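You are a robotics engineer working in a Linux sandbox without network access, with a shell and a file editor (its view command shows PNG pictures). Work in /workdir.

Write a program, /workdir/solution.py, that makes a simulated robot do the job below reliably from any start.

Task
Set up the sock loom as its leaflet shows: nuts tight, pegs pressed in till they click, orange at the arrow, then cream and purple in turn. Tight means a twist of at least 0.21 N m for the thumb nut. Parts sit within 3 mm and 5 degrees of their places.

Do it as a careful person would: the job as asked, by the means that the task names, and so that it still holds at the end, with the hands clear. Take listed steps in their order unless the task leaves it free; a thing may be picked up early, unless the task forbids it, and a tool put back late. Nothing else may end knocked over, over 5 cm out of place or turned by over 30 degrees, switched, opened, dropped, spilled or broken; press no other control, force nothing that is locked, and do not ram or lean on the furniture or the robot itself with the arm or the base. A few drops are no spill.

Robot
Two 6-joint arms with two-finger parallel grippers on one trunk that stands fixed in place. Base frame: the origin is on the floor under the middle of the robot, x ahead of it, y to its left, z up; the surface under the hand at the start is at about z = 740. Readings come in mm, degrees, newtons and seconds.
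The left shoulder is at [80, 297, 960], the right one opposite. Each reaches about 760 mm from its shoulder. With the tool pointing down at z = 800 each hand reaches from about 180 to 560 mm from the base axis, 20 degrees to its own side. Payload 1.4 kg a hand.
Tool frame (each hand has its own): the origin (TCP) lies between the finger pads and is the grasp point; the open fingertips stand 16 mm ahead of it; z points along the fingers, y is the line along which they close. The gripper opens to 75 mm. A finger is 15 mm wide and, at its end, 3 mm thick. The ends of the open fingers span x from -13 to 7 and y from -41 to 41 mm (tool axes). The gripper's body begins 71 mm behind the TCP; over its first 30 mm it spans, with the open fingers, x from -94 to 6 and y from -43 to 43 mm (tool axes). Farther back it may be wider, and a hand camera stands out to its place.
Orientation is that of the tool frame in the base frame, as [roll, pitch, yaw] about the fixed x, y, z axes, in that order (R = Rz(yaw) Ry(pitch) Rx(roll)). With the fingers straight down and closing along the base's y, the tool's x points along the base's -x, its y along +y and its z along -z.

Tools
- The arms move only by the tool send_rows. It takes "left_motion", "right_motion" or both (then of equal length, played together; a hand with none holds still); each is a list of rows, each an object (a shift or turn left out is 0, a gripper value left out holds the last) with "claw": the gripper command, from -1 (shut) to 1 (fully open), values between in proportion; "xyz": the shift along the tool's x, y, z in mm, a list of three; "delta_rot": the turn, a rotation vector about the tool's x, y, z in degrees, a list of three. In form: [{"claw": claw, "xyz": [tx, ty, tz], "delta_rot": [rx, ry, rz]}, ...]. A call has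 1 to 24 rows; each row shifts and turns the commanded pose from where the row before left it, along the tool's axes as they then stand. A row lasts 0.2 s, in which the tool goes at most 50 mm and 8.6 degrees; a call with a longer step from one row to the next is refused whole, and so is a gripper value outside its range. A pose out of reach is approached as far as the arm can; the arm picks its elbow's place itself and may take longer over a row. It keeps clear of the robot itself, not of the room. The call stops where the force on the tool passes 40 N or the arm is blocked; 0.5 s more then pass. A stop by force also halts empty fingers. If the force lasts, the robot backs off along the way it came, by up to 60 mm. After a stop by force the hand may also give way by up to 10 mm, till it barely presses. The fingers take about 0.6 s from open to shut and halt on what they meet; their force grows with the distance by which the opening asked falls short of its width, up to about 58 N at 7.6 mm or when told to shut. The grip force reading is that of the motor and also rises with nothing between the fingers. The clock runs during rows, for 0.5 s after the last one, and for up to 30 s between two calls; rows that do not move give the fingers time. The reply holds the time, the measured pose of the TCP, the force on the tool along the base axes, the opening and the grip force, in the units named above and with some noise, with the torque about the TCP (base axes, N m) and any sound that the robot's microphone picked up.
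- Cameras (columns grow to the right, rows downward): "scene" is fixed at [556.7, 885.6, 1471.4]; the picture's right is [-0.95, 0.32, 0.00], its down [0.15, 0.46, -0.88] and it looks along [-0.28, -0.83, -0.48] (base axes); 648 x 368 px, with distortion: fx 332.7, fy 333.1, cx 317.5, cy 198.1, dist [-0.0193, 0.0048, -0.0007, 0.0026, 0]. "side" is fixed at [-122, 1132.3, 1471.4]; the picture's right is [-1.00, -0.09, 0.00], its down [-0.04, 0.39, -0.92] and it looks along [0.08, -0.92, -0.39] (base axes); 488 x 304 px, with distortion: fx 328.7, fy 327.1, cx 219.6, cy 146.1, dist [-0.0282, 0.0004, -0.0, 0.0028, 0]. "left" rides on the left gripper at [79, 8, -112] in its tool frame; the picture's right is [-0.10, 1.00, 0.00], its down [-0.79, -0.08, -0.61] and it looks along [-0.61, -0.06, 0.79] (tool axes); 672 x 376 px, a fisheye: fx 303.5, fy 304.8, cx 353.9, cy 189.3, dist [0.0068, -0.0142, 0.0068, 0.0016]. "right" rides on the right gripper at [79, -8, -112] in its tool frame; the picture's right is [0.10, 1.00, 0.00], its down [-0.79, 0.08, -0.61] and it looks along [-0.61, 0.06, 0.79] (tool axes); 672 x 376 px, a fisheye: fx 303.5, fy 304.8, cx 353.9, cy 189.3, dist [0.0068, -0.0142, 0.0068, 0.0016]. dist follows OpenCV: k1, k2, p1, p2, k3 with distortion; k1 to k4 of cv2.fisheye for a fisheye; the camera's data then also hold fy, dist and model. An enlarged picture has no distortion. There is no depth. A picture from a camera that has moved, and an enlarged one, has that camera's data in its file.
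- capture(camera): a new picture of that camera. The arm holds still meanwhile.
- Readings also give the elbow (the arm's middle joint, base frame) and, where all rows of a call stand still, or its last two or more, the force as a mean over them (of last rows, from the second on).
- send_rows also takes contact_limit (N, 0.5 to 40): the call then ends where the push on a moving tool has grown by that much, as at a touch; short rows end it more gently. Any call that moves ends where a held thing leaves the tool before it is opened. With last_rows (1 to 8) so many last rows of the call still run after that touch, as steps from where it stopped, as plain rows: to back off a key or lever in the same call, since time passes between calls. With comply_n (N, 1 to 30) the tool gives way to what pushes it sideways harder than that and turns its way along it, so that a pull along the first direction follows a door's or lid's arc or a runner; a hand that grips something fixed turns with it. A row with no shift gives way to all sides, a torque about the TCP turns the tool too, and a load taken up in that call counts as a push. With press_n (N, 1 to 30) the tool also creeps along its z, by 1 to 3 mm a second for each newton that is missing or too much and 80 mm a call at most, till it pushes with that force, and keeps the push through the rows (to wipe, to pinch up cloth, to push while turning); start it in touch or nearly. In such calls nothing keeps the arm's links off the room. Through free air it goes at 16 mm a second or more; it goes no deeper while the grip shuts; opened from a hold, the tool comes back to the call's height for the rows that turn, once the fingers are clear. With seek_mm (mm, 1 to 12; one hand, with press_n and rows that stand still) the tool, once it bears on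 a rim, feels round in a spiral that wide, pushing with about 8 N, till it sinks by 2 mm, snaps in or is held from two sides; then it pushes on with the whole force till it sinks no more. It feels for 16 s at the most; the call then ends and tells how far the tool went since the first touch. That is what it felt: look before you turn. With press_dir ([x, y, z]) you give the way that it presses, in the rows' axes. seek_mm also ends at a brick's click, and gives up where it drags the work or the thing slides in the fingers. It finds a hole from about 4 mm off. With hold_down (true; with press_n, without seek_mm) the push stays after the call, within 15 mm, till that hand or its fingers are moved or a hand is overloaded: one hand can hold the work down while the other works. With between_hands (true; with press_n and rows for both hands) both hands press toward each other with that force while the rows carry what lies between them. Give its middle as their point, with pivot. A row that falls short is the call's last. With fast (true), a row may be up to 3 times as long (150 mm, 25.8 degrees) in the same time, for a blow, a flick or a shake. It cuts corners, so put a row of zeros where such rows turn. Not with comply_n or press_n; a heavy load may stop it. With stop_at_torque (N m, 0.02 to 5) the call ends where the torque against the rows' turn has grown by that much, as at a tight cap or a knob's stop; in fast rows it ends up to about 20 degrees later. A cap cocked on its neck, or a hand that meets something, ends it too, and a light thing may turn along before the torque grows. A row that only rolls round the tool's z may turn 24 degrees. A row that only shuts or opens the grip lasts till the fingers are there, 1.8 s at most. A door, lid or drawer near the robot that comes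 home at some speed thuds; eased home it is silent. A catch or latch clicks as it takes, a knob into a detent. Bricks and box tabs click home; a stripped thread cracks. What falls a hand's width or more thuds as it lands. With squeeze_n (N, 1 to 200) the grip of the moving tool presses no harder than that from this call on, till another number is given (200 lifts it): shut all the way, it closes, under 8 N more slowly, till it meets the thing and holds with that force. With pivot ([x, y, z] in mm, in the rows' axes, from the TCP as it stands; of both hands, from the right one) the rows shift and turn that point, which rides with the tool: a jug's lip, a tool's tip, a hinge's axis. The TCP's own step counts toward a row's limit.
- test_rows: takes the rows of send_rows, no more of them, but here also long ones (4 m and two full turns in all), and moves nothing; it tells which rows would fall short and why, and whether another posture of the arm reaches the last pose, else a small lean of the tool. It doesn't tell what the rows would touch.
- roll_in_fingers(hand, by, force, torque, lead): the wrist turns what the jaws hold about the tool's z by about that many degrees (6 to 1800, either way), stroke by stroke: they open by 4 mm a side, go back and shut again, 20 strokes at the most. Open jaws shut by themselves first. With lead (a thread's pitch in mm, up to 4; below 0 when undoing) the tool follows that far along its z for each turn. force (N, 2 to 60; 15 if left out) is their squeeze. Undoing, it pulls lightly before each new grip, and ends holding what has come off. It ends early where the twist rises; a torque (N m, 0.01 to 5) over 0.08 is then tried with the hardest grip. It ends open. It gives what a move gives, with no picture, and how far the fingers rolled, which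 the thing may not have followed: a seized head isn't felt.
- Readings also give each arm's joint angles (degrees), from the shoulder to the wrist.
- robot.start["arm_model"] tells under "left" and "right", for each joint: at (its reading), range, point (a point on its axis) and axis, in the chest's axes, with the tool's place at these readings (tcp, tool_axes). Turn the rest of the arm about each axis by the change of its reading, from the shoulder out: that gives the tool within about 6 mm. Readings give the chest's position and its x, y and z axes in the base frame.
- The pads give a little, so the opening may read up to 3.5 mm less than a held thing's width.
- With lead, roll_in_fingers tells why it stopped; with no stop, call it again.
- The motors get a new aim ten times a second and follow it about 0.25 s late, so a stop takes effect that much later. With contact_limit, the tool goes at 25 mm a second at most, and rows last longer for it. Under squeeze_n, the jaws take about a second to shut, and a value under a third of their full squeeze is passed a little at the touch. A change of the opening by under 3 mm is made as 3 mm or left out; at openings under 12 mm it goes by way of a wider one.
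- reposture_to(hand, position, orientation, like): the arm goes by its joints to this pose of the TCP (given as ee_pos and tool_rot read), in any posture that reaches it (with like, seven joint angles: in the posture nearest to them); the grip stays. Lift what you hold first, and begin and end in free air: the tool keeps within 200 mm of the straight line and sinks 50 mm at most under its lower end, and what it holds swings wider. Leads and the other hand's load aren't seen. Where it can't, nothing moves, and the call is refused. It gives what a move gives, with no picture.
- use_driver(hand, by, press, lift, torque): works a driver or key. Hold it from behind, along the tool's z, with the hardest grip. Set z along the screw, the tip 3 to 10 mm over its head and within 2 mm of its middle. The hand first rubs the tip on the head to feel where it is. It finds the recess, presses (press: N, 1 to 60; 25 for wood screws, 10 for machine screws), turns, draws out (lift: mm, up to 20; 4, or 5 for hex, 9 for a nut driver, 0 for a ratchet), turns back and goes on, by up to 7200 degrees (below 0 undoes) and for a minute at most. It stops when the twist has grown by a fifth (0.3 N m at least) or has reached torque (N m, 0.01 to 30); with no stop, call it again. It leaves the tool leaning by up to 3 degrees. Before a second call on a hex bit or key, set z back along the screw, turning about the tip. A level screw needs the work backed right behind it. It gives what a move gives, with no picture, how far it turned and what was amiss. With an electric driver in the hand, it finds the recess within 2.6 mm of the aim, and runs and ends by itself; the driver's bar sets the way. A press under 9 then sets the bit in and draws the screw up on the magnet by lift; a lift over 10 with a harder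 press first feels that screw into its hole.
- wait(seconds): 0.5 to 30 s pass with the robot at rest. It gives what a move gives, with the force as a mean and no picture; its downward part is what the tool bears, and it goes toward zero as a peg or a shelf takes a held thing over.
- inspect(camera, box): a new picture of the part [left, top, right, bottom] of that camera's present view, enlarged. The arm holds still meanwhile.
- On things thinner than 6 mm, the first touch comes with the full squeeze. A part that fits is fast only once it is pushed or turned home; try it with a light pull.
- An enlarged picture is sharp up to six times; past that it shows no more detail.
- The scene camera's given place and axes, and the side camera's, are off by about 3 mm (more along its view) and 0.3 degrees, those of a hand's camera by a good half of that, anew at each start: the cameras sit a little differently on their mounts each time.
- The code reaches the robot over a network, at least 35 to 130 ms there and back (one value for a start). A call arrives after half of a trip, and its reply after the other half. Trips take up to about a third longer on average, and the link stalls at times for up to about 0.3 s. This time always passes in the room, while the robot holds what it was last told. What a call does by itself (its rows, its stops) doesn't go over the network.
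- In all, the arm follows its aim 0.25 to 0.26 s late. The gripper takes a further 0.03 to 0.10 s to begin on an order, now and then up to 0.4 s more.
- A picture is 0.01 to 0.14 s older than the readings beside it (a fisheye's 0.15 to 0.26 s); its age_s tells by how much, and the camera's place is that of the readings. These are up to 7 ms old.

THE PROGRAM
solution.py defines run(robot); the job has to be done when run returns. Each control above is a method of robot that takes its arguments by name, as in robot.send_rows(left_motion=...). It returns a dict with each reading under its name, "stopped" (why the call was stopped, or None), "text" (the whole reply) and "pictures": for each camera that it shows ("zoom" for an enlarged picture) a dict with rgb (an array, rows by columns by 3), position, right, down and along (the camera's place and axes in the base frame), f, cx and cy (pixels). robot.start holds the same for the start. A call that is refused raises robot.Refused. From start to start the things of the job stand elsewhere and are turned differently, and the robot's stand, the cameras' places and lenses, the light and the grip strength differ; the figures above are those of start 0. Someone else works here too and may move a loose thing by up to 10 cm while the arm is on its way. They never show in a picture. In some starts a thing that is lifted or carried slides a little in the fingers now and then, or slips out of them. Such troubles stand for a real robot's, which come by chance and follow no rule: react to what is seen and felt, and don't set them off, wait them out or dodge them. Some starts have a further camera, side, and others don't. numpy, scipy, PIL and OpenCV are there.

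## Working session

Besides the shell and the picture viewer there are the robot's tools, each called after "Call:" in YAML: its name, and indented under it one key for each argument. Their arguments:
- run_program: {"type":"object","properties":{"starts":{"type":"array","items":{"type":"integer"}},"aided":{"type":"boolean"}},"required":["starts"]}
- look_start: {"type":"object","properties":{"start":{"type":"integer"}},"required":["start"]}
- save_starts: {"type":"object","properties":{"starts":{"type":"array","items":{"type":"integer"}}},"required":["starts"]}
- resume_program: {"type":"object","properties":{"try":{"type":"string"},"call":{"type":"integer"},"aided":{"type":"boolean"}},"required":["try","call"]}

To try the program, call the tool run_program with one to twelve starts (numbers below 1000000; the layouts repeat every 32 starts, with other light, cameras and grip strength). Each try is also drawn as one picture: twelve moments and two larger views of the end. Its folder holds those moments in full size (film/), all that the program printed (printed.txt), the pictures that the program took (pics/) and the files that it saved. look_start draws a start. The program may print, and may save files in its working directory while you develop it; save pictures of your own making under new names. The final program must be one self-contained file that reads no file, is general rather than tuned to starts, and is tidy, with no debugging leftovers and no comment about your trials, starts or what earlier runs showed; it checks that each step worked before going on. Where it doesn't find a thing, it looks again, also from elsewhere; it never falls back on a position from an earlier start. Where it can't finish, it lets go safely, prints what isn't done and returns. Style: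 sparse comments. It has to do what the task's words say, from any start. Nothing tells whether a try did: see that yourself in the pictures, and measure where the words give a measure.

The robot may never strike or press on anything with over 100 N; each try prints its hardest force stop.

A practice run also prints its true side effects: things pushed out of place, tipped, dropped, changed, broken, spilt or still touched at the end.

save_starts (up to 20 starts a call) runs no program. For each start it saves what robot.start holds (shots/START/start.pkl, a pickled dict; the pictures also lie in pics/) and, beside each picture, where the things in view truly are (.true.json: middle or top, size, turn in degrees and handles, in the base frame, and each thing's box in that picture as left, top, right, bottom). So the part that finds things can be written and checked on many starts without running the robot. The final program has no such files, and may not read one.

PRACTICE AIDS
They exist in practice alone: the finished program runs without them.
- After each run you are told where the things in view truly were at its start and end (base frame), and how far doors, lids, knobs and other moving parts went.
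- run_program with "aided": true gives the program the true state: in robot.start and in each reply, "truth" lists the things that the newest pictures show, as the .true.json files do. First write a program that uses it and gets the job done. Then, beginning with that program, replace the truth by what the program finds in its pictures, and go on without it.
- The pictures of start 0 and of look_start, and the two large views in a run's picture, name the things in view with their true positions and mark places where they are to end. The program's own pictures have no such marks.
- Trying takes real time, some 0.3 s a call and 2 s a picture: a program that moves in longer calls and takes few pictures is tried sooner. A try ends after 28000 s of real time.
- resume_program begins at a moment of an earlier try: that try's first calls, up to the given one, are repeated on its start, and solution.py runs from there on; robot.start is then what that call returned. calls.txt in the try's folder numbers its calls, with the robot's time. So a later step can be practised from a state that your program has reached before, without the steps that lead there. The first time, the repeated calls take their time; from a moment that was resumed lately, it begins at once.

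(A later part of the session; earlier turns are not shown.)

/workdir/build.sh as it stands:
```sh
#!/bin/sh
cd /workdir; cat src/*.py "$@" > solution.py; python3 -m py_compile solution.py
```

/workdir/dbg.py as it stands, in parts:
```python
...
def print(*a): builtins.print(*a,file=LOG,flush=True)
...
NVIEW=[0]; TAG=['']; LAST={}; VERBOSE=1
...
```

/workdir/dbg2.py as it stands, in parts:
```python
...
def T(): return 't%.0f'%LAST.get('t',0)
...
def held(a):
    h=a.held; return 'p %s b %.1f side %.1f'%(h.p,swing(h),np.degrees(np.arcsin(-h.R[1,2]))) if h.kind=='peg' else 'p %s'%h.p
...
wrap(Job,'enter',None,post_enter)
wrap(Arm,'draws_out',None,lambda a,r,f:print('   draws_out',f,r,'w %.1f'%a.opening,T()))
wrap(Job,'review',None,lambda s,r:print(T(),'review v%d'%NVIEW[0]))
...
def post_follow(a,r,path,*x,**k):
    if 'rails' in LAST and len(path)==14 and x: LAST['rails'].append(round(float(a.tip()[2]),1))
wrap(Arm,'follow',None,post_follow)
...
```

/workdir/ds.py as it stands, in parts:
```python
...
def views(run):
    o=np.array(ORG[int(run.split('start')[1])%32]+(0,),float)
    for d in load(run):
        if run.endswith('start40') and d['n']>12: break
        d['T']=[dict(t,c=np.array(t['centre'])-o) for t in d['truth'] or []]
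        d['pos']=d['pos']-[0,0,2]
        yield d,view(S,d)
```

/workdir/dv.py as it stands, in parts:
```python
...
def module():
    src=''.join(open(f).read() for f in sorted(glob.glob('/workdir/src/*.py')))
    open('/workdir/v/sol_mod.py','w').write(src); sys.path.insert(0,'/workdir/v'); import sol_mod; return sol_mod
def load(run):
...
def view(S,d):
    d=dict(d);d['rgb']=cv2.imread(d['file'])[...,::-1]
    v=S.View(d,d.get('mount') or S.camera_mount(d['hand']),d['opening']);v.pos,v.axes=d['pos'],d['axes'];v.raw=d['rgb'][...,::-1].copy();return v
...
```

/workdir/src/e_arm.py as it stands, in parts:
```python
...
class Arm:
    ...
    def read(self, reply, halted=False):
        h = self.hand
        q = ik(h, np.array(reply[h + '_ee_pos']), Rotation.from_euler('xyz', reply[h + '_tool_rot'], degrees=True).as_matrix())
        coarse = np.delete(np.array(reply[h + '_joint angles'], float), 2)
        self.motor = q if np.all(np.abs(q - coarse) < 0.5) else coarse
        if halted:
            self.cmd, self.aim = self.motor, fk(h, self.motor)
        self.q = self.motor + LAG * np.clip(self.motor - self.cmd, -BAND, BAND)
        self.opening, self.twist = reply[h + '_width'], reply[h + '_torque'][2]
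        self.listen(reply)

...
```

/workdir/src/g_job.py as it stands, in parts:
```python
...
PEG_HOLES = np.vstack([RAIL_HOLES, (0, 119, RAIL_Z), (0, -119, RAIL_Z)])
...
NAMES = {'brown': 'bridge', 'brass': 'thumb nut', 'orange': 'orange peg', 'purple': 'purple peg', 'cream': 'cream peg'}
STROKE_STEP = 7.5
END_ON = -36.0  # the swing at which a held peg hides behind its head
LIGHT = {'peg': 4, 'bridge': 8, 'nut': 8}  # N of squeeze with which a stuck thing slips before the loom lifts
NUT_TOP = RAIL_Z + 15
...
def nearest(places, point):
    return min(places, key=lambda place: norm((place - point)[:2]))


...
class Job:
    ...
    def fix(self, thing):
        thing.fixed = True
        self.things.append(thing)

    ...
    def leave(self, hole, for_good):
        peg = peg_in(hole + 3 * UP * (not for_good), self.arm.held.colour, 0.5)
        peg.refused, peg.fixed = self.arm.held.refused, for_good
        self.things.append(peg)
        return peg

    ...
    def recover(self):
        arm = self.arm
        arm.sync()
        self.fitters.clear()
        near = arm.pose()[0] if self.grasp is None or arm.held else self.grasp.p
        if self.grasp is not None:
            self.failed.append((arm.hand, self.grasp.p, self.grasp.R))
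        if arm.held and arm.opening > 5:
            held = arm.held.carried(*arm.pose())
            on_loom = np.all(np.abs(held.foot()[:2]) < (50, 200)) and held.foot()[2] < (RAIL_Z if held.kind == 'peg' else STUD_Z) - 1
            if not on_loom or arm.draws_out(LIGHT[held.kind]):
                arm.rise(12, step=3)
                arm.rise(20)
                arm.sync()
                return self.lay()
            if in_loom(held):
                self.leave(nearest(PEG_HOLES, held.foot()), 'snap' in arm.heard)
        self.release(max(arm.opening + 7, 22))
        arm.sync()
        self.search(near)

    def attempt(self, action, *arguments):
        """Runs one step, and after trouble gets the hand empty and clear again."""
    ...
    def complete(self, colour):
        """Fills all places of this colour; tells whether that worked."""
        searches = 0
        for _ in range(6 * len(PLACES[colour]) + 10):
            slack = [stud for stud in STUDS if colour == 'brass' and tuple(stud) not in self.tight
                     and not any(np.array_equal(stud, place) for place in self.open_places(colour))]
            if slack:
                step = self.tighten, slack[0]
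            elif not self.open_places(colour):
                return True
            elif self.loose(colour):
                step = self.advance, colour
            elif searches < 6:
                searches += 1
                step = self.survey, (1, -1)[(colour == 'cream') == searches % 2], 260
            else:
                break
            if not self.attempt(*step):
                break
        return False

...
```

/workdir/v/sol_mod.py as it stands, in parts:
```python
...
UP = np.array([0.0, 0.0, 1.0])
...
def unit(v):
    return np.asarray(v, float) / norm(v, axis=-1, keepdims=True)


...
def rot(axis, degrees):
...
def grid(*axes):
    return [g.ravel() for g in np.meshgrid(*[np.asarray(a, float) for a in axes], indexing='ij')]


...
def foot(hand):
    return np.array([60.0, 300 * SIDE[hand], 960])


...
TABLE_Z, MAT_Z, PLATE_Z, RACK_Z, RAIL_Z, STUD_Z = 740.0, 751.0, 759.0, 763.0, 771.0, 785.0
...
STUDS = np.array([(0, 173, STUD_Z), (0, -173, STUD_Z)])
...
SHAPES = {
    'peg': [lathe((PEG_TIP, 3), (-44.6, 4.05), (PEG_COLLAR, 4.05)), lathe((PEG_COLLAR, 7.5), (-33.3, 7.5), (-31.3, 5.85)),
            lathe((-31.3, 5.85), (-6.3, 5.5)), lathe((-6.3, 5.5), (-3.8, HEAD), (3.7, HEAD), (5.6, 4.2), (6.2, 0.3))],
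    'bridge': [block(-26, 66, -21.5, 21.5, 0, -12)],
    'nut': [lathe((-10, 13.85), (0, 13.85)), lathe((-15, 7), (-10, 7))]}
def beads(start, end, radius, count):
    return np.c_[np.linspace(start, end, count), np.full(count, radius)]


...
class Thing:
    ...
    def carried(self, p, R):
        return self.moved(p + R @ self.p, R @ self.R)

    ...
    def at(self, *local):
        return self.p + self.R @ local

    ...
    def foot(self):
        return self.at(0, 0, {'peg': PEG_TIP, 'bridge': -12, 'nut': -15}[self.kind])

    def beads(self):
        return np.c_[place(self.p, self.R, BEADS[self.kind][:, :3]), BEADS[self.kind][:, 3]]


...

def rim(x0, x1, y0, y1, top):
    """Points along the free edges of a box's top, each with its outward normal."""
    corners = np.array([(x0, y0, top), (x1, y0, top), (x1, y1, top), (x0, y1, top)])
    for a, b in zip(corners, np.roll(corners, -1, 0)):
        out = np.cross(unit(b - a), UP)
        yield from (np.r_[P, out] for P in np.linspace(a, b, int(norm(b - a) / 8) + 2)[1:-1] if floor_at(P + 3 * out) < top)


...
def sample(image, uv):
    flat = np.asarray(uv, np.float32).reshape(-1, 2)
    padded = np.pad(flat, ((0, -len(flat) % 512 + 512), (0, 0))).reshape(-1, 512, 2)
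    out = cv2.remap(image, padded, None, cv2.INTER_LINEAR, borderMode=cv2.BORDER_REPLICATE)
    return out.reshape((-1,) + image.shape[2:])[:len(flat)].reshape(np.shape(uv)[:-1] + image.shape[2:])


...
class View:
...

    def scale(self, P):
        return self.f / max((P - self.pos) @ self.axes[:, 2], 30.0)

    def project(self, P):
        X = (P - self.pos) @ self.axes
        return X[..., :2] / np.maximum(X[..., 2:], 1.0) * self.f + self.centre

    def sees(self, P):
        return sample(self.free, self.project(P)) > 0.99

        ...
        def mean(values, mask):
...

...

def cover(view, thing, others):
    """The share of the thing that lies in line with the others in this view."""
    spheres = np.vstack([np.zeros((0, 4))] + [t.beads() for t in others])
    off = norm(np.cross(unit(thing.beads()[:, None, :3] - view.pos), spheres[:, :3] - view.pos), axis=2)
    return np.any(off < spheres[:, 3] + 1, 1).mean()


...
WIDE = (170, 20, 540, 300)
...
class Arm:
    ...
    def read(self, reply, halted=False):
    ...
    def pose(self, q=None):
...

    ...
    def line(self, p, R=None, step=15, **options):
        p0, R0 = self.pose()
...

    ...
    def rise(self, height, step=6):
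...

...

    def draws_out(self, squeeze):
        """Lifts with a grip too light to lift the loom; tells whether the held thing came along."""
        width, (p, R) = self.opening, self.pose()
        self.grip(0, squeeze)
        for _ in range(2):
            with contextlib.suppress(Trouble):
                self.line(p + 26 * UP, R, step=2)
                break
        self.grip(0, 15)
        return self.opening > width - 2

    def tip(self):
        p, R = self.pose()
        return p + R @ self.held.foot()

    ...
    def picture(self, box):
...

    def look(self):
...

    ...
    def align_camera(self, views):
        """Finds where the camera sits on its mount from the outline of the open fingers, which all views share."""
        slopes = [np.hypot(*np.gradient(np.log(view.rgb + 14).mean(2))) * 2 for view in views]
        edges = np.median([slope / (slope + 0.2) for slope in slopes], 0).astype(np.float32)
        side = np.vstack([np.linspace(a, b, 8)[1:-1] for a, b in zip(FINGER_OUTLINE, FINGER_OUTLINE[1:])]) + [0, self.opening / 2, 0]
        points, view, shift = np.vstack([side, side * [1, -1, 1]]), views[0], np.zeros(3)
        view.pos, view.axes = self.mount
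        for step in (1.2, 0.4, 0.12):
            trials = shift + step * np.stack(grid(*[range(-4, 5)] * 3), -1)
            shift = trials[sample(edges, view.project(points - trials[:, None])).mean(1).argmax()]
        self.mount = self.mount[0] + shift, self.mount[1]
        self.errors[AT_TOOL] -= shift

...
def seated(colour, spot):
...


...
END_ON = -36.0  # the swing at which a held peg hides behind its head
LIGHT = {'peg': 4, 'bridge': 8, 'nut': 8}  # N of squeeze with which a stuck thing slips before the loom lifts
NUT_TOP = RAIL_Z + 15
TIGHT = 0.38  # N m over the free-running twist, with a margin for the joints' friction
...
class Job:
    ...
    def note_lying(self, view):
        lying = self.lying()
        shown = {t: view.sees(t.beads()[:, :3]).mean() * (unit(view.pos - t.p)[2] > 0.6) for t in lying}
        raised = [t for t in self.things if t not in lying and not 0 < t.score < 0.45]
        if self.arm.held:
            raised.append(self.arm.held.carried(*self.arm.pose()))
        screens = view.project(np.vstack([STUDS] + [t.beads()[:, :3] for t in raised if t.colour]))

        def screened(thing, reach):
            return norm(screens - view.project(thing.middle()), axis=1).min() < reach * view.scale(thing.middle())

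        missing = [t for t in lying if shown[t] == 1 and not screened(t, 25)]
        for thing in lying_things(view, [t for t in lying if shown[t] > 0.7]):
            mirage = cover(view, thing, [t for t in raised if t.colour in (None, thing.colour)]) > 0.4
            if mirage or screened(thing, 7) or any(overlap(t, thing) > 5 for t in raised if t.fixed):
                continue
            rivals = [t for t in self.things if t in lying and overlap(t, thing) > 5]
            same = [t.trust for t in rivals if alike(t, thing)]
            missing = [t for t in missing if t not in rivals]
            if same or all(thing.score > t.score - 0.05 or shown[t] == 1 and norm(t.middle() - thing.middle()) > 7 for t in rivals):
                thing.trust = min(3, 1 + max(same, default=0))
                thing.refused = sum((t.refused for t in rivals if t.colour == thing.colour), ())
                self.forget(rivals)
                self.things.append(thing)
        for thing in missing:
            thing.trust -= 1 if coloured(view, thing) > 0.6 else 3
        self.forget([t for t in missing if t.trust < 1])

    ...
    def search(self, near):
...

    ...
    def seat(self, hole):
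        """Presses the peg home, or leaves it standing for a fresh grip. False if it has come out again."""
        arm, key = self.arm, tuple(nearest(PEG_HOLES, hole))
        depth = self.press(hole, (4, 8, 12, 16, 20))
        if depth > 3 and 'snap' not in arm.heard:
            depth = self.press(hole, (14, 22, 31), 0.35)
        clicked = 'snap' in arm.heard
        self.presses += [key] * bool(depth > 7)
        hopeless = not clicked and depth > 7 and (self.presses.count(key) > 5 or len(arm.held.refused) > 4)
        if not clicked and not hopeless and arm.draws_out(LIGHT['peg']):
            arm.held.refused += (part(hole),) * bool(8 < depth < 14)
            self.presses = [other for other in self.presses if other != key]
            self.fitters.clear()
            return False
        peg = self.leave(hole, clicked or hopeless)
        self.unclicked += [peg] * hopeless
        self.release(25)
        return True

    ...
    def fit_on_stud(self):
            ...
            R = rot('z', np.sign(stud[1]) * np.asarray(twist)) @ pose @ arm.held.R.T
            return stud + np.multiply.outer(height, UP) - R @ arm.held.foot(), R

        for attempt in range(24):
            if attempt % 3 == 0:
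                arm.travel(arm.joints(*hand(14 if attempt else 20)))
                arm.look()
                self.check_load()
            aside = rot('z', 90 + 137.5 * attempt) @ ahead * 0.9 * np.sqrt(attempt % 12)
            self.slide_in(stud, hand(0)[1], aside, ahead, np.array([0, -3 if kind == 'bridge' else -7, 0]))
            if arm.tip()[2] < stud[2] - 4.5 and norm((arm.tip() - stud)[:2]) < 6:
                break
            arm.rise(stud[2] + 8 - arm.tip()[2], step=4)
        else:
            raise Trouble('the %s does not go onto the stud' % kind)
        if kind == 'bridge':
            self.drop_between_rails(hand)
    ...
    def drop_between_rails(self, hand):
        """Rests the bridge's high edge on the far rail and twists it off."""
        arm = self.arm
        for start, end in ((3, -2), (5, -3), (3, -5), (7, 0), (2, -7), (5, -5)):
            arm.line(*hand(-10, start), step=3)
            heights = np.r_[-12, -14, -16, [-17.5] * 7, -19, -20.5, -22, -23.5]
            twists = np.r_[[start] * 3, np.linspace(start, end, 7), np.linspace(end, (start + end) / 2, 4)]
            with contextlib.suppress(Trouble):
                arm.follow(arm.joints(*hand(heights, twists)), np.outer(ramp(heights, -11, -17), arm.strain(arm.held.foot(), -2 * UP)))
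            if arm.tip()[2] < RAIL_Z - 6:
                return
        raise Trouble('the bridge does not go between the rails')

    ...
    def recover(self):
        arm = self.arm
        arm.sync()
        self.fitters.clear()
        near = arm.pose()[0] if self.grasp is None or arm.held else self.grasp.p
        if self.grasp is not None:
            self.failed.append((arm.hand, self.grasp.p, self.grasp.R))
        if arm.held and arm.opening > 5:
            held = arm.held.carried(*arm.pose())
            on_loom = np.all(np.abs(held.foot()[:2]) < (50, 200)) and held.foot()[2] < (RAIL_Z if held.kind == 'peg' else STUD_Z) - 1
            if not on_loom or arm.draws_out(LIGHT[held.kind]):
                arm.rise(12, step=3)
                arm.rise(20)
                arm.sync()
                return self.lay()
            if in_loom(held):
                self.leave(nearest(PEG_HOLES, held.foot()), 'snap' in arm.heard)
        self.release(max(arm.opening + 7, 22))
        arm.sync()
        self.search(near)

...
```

View /workdir/v/b.png

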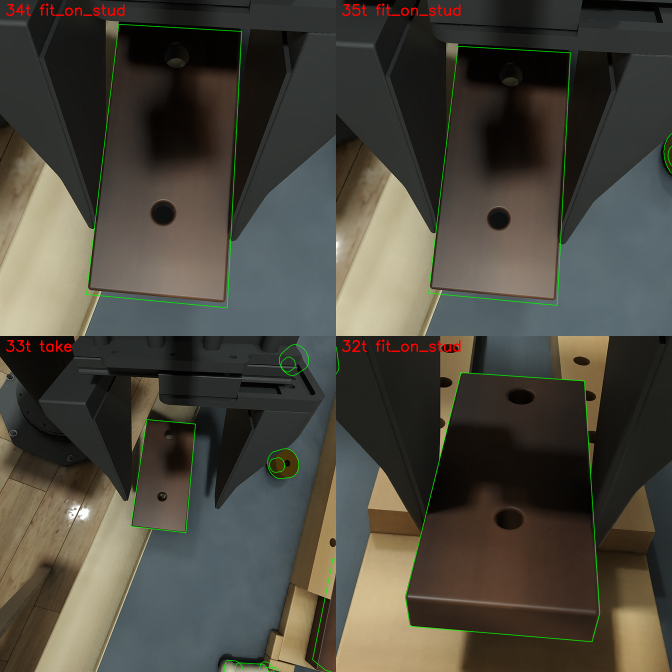

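View /workdir/v/a.png

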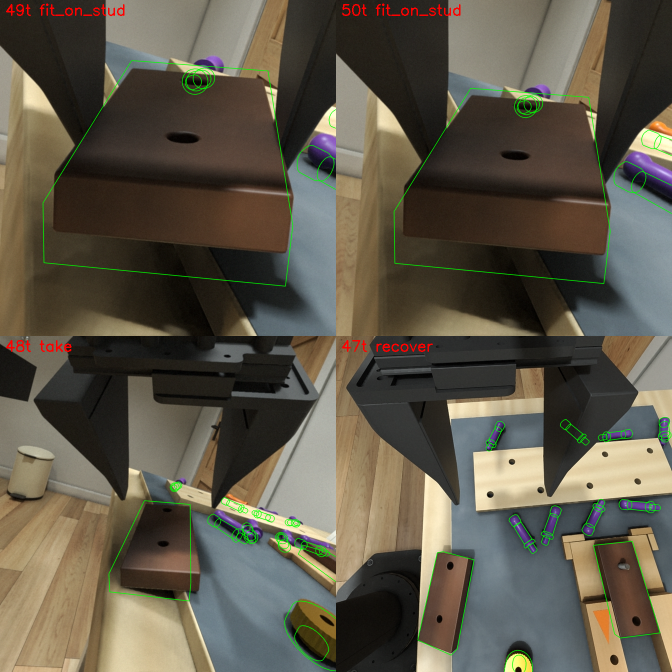

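```bash
cd /workdir && cat > t12.py <<'E'
import glob,re,numpy as np
np.set_printoptions(precision=2,suppress=True,linewidth=170)
for kind in ('brown','brass'):
    rows=[]
    for f in sorted(glob.glob('runs/031_*/log.txt')):
        cur=None;seq=[]
        for l in open(f):
            m=re.search(r'(PICK|CARRY) (\w+) (\w+)',l)
            if m: cur=m.group(3); hand=m.group(2)
            m=re.search(r'slide (\S+) q2 (\d+) \[(.*?)\] -> \[(.*?)\]',l)
            if m and cur==kind and not (kind=='brass' and 'start1/' in f):
                a=np.array(m.group(3).split(),float);r=np.array(m.group(4).split(),float)
                rows.append(np.r_[a,r,float(m.group(2)),r[2]<-4.5])
    R=np.array(rows); ok=R[:,-1]>0
    print(kind,len(R),ok.sum())
    print(' success asides mean',R[ok,:2].mean(0),' final xy',R[ok,2:4].mean(0),R[ok,2:4].std(0))
    print(' miss: end - aside',(R[~ok,2:4]-R[~ok,:2]).mean(0),(R[~ok,2:4]-R[~ok,:2]).std(0))
    for a in np.unique(R[:,:2],axis=0):
        k=np.all(R[:,:2]==a,1); print('  ',a,ok[k].sum(),'/',k.sum())
    print(' miss ends',R[~ok][:,2:4].round(1).tolist())
E
python3 t12.py
```

```text
brown 90 24
 success asides mean [ 0.68 -0.37]  final xy [-0.47  0.11] [0.69 1.21]
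 miss: end - aside [-2.06 -0.03] [1.27 0.92]
   [-2.1 -0.6] 1 / 4
   [-1.2  0.9] 0 / 7
   [-1.  -2.5] 0 / 1
   [-0.9  2.4] 0 / 1
   [-0.6 -0.7] 4 / 21
   [0. 0.] 3 / 24
   [ 0.3 -1.8] 3 / 7
   [1.1 1.7] 0 / 4
   [1.3 0.1] 10 / 17
   [ 2.1 -1.1] 2 / 3
   [2.6 1.2] 1 / 1
 miss ends [[-1.9, -0.7], [-1.2, -0.5], [-1.8, -1.4], [-2.5, -2.9], [-1.3, 0.4], [-2.5, 0.9], [-2.4, -0.4], [-1.1, -0.3], [-1.9, 0.5], [-1.7, -1.2], [-2.7, 1.1], [-3.4, -0.3], [-1.8, -0.7], [-2.6, -0.3], [-1.3, 0.7], [-2.2, -0.6], [-2.6, -0.8], [-3.0, -1.1], [-1.7, -0.6], [-2.9, -0.7], [-1.2, -0.5], [-4.2, -1.1], [-2.7, -0.0], [-3.4, -0.2], [0.3, -0.9], [-0.4, -1.2], [-0.5, -0.8], [-0.4, -2.1], [-2.4, 0.3], [-5.3, -0.0], [-1.4, -1.3], [-2.3, 1.8], [-2.6, 2.0], [-2.4, 1.7], [-2.5, -0.0], [-4.3, -0.8], [-1.5, 1.3], [-1.9, 1.5], [-2.2, 0.7], [-3.0, 1.1], [-1.8, -1.6], [-0.3, 2.1], [-5.6, 0.3], [-3.0, -0.7], [-3.2, -1.5], [-0.9, -0.2], [-5.1, 0.1], [-2.2, -1.5], [-2.7, 0.8], [-5.7, -1.8], [-1.2, -1.1], [-3.3, 2.0], [-1.7, -1.9], [-0.1, 3.2], [-2.7, -0.2], [-3.0, -1.4], [-2.2, 0.2], [-4.0, 0.7], [-2.1, -1.9], [-1.5, 1.1], [-4.0, -1.0], [-1.8, 0.3], [-1.7, -1.8], [-0.6, 0.9], [-2.5, 1.4], [3.5, 0.4]]
brass 57 27
 success asides mean [0.15 0.01]  final xy [-1.91 -0.7 ] [3.8  2.03]
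 miss: end - aside [-2.35 -0.21] [2.33 1.46]
   [-2.1 -0.6] 1 / 1
   [-1.2  0.9] 4 / 6
   [-0.6 -0.7] 0 / 12
   [0. 0.] 12 / 22
   [ 0.3 -1.8] 2 / 3
   [1.1 1.7] 0 / 1
   [1.3 0.1] 8 / 12
 miss ends [[-2.0, 0.5], [-1.7, -2.0], [-1.9, -0.2], [-2.7, -2.0], [-1.4, -0.3], [-2.6, 1.3], [0.9, 0.9], [-3.2, 1.3], [-2.4, 0.1], [-2.9, -1.7], [-2.3, -1.0], [-2.4, -2.6], [-1.0, 0.3], [-5.0, 1.5], [-1.0, -1.0], [-1.8, 1.0], [-1.5, -0.8], [-1.7, -1.1], [-2.6, 1.3], [0.5, -1.7], [-0.9, 0.0], [-1.4, 0.3], [-9.3, -5.6], [-2.4, 0.9], [-4.3, -0.9], [-2.5, 0.5], [-3.8, -1.4], [-3.4, 0.2], [-8.8, 2.4], [1.9, -2.8]]
```

```bash
cd /workdir && python3 - <<'E'
def sub(f,a,b):
    s=open(f).read(); assert s.count(a)==1,(f,a,s.count(a)); open(f,'w').write(s.replace(a,b))
s=open('src/e_arm.py').read()
a=s.index('    def draws_out'); b=s.index('    def tip(self)')
s=s[:a]+'''    def draws_out(self):
        """Lifts the held thing off the loom by stages. The loom lies loose: where it comes along, the hand goes back down."""
        for _ in range(6):
            if self.tip()[2] > (RAIL_Z if self.held.kind == 'peg' else STUD_Z) - 3:
                break
            before, (p, R) = self.look(), self.pose()
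            P = self.tip() * [1, 1, 0] + np.stack(grid(range(-50, 51), range(-50, 51), [RAIL_Z]), -1)
            P = P[over_loom(P, 4) & before.sees(P) & ~hidden(before, P, [self.held.carried(p, R)], 5)]
            with contextlib.suppress(Trouble):
                self.line(p + 8 * UP, R, step=2)
            old, new = (cv2.GaussianBlur(view.slopes(), (0, 0), 2) for view in (before, self.picture(WIDE)))
            misfit = [np.abs(sample(new, before.project(P - z * UP)) - sample(old, before.project(P))).sum() for z in range(12)]
            if np.argmin(misfit) < 3:
                self.line(p, R, step=2)
                return False
        self.rise(18, step=3)
        return True

'''+s[b:]
open('src/e_arm.py','w').write(s)
sub('src/e_arm.py',"""        slopes = [np.hypot(*np.gradient(np.log(view.rgb + 14).mean(2))) * 2 for view in views]
        edges = np.median([slope / (slope + 0.2) for slope in slopes], 0).astype(np.float32)
""","""        edges = np.median([view.slopes() / (view.slopes() + 0.1) for view in views], 0).astype(np.float32)
""")
sub('src/c_view.py',"""    def scale(self, P):""","""    def slopes(self):
        return np.hypot(*np.gradient(np.log(self.rgb + 14).mean(2)))

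    def scale(self, P):""")
sub('src/b_world.py',"""def rim(x0""","""def over_loom(P, margin=0):
    return np.all(np.abs(P[..., :2]) < np.array([50, 205]) + margin, -1)


def rim(x0""")
sub('src/d_find.py','''def cover(view, thing, others):
    """The share of the thing that lies in line with the others in this view."""
    spheres = np.vstack([np.zeros((0, 4))] + [t.beads() for t in others])
    off = norm(np.cross(unit(thing.beads()[:, None, :3] - view.pos), spheres[:, :3] - view.pos), axis=2)
    return np.any(off < spheres[:, 3] + 1, 1).mean()
''','''def hidden(view, P, things, margin):
    """Which points lie in line with these things in this view."""
    spheres = np.vstack([np.zeros((0, 4))] + [t.beads() for t in things])
    off = norm(np.cross(unit(P[:, None] - view.pos), spheres[:, :3] - view.pos), axis=2)
    return np.any(off < spheres[:, 3] + margin, 1)
''')
g='src/g_job.py'
sub(g,"mirage = cover(view, thing, [t for t in raised if t.colour in (None, thing.colour)]) > 0.4","mirage = hidden(view, thing.beads()[:, :3], [t for t in raised if t.colour in (None, thing.colour)], 1).mean() > 0.4")
sub(g,"LIGHT = {'peg': 4, 'bridge': 8, 'nut': 8}  # N of squeeze with which a stuck thing slips before the loom lifts\n","")
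sub(g,"arm.draws_out(LIGHT['peg'])","arm.draws_out()")
sub(g,"""            on_loom = np.all(np.abs(held.foot()[:2]) < (50, 200)) and held.foot()[2] < (RAIL_Z if held.kind == 'peg' else STUD_Z) - 1
            if not on_loom or arm.draws_out(LIGHT[held.kind]):
                arm.rise(12, step=3)
                arm.rise(20)
""","""            if not over_loom(held.foot()) or arm.draws_out():
                arm.rise(12, step=3)
                arm.rise(12)
""")
sub(g,"aside = rot('z', 90 + 137.5 * attempt) @ ahead * 0.9 * np.sqrt(attempt % 12)","aside = 1.5 * ahead + rot('z', 90 + 137.5 * attempt) @ ahead * 0.9 * np.sqrt(attempt % 12)")
sub(g,"""            if arm.tip()[2] < RAIL_Z - 6:
                return
""","""            if arm.held.carried(*arm.pose()).at(60, 0, -12)[2] < RAIL_Z - 3.5:
                return
            arm.rise(RAIL_Z + 4 - arm.tip()[2], step=3)
""")
sub('dbg2.py',"lambda a,r,f:print('   draws_out',f,r,'w %.1f'%a.opening,T()))","lambda a,r:print('   draws_out',r,LAST.pop('d',''),'w %.1f'%a.opening,T(),'v%d'%NVIEW[0]))")
sub('dbg2.py',"round(float(a.tip()[2]),1))","(round(float(a.tip()[2]),1),round(float(a.held.carried(*a.pose()).at(60,0,-12)[2]),1)))")
E
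cat > t10.py <<'E'
import dv,pickle,glob,numpy as np,cv2,sys
S=dv.module()
from sol_mod import *
np.set_printoptions(precision=2,suppress=True,linewidth=170)
for run in sorted(glob.glob('runs/%s_*'%sys.argv[1])):
    run=run[5:]
    V=dv.load(run); ns=set()
    f=open(f'runs/{run}/views.pkl','rb')
    while True:
        try: ns.add(pickle.load(f)['n'])
        except EOFError: break
    for d in V:
        if d['n'] in ns: continue
        b=V[d['n']-1]
        if not b.get('held'): continue
        before,after=dv.view(S,b),dv.view(S,d)
        k,c,p,R,s=b['held']; held=Thing(k,c,p,R).carried(*b['tool'])
        P=held.foot()*[1,1,0]+np.stack(grid(range(-50,51),range(-50,51),[RAIL_Z]),-1)
        P=P[over_loom(P,4)&before.sees(P)&~hidden(before,P,[held],5)]
        old,new=(cv2.GaussianBlur(v.slopes(),(0,0),2) for v in (before,after))
        m=np.array([np.abs(sample(new,before.project(P-z*UP))-sample(old,before.project(P))).mean() for z in range(12)])
        print(run,d['n'],'t%.0f'%b['t'],k,held.foot().round(1),len(P),'d',m.argmin(),(m/m.max())[:9])
E
python3 t10.py 026; grep -h "enter" runs/031_*/log.txt | awk '{print $NF}' | sort | uniq -c; grep -h "enter.*\[0\. 0\.\]" runs/031_*/log.txt | awk '{print $NF}' | sort | uniq -c
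```

```text
026_start0 155 t1985 peg [-32.8  -0.2 760.9] 4902 d 7 [1.   0.94 0.83 0.7  0.57 0.44 0.31 0.21 0.27]
026_start10 171 t2126 peg [-32.6  60.9 759.7] 4991 d 6 [1.   0.92 0.8  0.65 0.5  0.37 0.26 0.3  0.4 ]
026_start10 282 t3035 peg [ 33.   59.8 761.4] 6251 d 3 [0.97 0.83 0.62 0.38 0.46 0.58 0.65 0.75 0.85]
026_start12 127 t1913 peg [-33.  -60.1 760.5] 5080 d 7 [1.   1.   0.97 0.9  0.79 0.66 0.49 0.33 0.36]
026_start12 165 t2301 peg [ 33.8 -60.1 759.5] 6354 d 7 [1.   0.95 0.87 0.75 0.63 0.48 0.32 0.26 0.41]
026_start12 197 t2608 peg [ 34.2 -59.8 759.5] 6255 d 0 [0.1  0.22 0.39 0.55 0.68 0.78 0.84 0.89 0.92]
026_start12 212 t2694 peg [ 32.7 -59.2 760.4] 6246 d 0 [0.27 0.28 0.42 0.55 0.65 0.75 0.81 0.85 0.89]
026_start12 215 t2734 peg [ 33.5 -61.3 761.1] 5519 d 0 [0.21 0.23 0.47 0.68 0.85 0.94 0.98 0.99 1.  ]
026_start12 218 t2770 peg [ 33.7 -61.7 761.1] 5507 d 0 [0.1  0.29 0.54 0.74 0.88 0.96 0.99 1.   0.99]
026_start12 221 t2804 peg [ 32.8 -62.3 760.8] 5633 d 1 [0.51 0.33 0.36 0.53 0.72 0.87 0.96 1.   1.  ]
026_start12 224 t2839 peg [ 33.4 -61.3 760.8] 5501 d 0 [0.11 0.29 0.54 0.74 0.88 0.94 0.98 1.   1.  ]
026_start3 229 t2699 peg [-33.9 -63.2 762. ] 4974 d 1 [0.19 0.16 0.34 0.52 0.65 0.76 0.85 0.9  0.93]
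026_start3 471 t4699 peg [ 31.1  58.1 762.3] 6416 d 5 [0.86 0.81 0.7  0.51 0.26 0.23 0.51 0.73 0.85]
026_start3 616 t6286 peg [-34.9 -63.1 759.1] 5068 d 10 [1.   0.98 0.95 0.92 0.88 0.81 0.74 0.64 0.52]
026_start6 32 t200 bridge [ -0.4 172.6 770.2] 2995 d 3 [0.55 0.46 0.38 0.32 0.35 0.44 0.54 0.64 0.74]
026_start6 83 t1176 peg [ 31.9  30.1 755.6] 5947 d 0 [0.14 0.28 0.46 0.61 0.7  0.78 0.84 0.89 0.93]
026_start6 90 t1260 peg [ 34.8  29.2 763.5] 6335 d 0 [0.07 0.32 0.55 0.74 0.87 0.94 0.97 0.99 0.99]
026_start6 93 t1294 peg [ 34.3  28.7 761.6] 6309 d 0 [0.13 0.28 0.5  0.68 0.8  0.88 0.94 0.96 0.98]
026_start6 100 t1364 peg [ 31.4  30.2 760.6] 5105 d 0 [0.04 0.19 0.36 0.5  0.62 0.71 0.78 0.83 0.88]
026_start6 103 t1392 peg [ 32.5  30.7 761.5] 4972 d 0 [0.12 0.21 0.35 0.49 0.6  0.69 0.76 0.82 0.87]
026_start8 40 t318 bridge [ -3.5 173.4 783.9] 4115 d 0 [0.38 0.47 0.57 0.64 0.68 0.69 0.73 0.82 0.92]
026_start8 79 t1207 peg [-29.8  88.8 759.6] 5313 d 0 [0.07 0.35 0.6  0.75 0.85 0.9  0.93 0.96 0.98]
026_start8 82 t1241 peg [-30.5  87.9 759.6] 5153 d 0 [0.14 0.36 0.58 0.74 0.82 0.88 0.93 0.97 0.99]
026_start8 90 t1314 peg [-31.7  89.4 755.9] 5394 d 0 [0.22 0.28 0.41 0.55 0.66 0.73 0.79 0.85 0.89]
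026_start8 148 t1805 peg [-31.7 -28.9 762.2] 5354 d 0 [0.05 0.27 0.51 0.7  0.81 0.89 0.92 0.93 0.93]
026_start9 29 t155 bridge [  0.8 172.2 768.5] 3180 d 3 [0.67 0.51 0.35 0.3  0.32 0.38 0.49 0.62 0.75]
026_start9 48 t302 bridge [  0.4 170.8 776. ] 3777 d 0 [0.1  0.27 0.55 0.74 0.86 0.93 0.96 0.96 0.95]
026_start9 58 t403 bridge [  2.1 171.3 769.6] 3030 d 2 [0.65 0.43 0.17 0.27 0.57 0.77 0.9  0.93 0.96]
026_start9 66 t475 bridge [  1.9 171.5 769.8] 3027 d 0 [0.1  0.3  0.6  0.8  0.88 0.92 0.94 0.97 0.99]
026_start9 111 t821 bridge [ -0.4 173.9 779.3] 1785 d 1 [0.13 0.08 0.19 0.31 0.41 0.52 0.63 0.72 0.8 ]
     87 IN
     47 miss
     46 IN
     12 miss
```

```bash
cd /workdir && python3 - <<'E'
def sub(f,a,b):
    s=open(f).read(); assert s.count(a)==1,(f,a,s.count(a)); open(f,'w').write(s.replace(a,b))
g='src/g_job.py'
sub(g,"""                self.leave(nearest(PEG_HOLES, held.foot()), 'snap' in arm.heard)
""","""                self.leave(nearest(PEG_HOLES, held.foot()), 'snap' in arm.heard)
            elif held.kind != 'peg' and norm((nearest(STUDS, held.p) - held.p)[:2]) < 6:
                self.fix(seated(held.colour, nearest(STUDS, held.p)))
""")
sub(g,"            if not self.attempt(*step):\n","            if self.arm.clock > TIME_LIMIT or not self.attempt(*step):\n")
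sub(g,"STROKE_STEP = 7.5\n","STROKE_STEP = 7.5\nTIME_LIMIT = 6500.0\n")
sub('src/e_arm.py',"self.opening, self.twist = reply[h + '_width'], reply[h + '_torque'][2]","self.opening, self.twist, self.clock = reply[h + '_width'], reply[h + '_torque'][2], reply['time_s']")
E
cat t8.py | head -50; ./build.sh dbg.py dbg2.py; time python3 t8.py 2>&1 | tail -20
```

```text
# offline smoke test of planning paths
from t6 import *
rng=np.random.default_rng(1)
for s in (1,2,3,4,6,9,11,12):
    j=job(ORG[s]); j.things[:]=scene(s,rng); t0=time.time()
    for t in j.things: t.trust=3
    out=[]
    for t in j.loose('brown'):
        for d in (0,1.5,3):
            for a in j.arms: a.daring=d
            w=j.plan([t],True)
            if w: break
        out.append('%s d%.1f %s'%(t.middle().round(),d,w and '%s direct=%s c%.1f'%(w[0].hand,w[3],w[2].cost)))
    print(s,'%.0fs'%(time.time()-t0),out,'blockers',[t.middle().round() for t in j.beside([S.seated('brown',x) for x in S.STUDS],2)],flush=True)
1 2s ['[-104. -190.  757.] d0.0 right direct=True c0.0', '[-208.  154.  754.] d0.0 left direct=False c6.6'] blockers []
2 1s ['[-135. -148.  757.] d0.0 right direct=True c0.0', '[-209.   27.  755.] d0.0 left direct=True c0.9'] blockers []
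3 1s ['[-129. -183.  757.] d0.0 right direct=True c0.5', '[-212.  310.  753.] d0.0 right direct=True c1.8'] blockers []
4 1s ['[-135. -148.  757.] d0.0 right direct=True c0.4', '[-207.  -92.  757.] d0.0 right direct=True c0.4'] blockers []
6 1s ['[ 111. -132.  757.] d0.0 right direct=True c0.6', '[-135.  152.  757.] d0.0 left direct=True c0.0'] blockers []
9 5s ['[ 94. -55. 757.] d0.0 right direct=False c20.2', '[-204.  160.  759.] d0.0 left direct=True c8.3'] blockers []
11 0s ['[ 104. -129.  757.] d0.0 right direct=True c0.0', '[-143.  186.  757.] d0.0 left direct=True c0.2'] blockers []
12 1s ['[101. -21. 757.] d0.0 right direct=True c1.8', '[-163.  186.  757.] d0.0 right direct=True c0.0'] blockers [array([  4., 220., 763.])]
real	0m13.421s
user	0m22.937s
sys	0m0.716s
```

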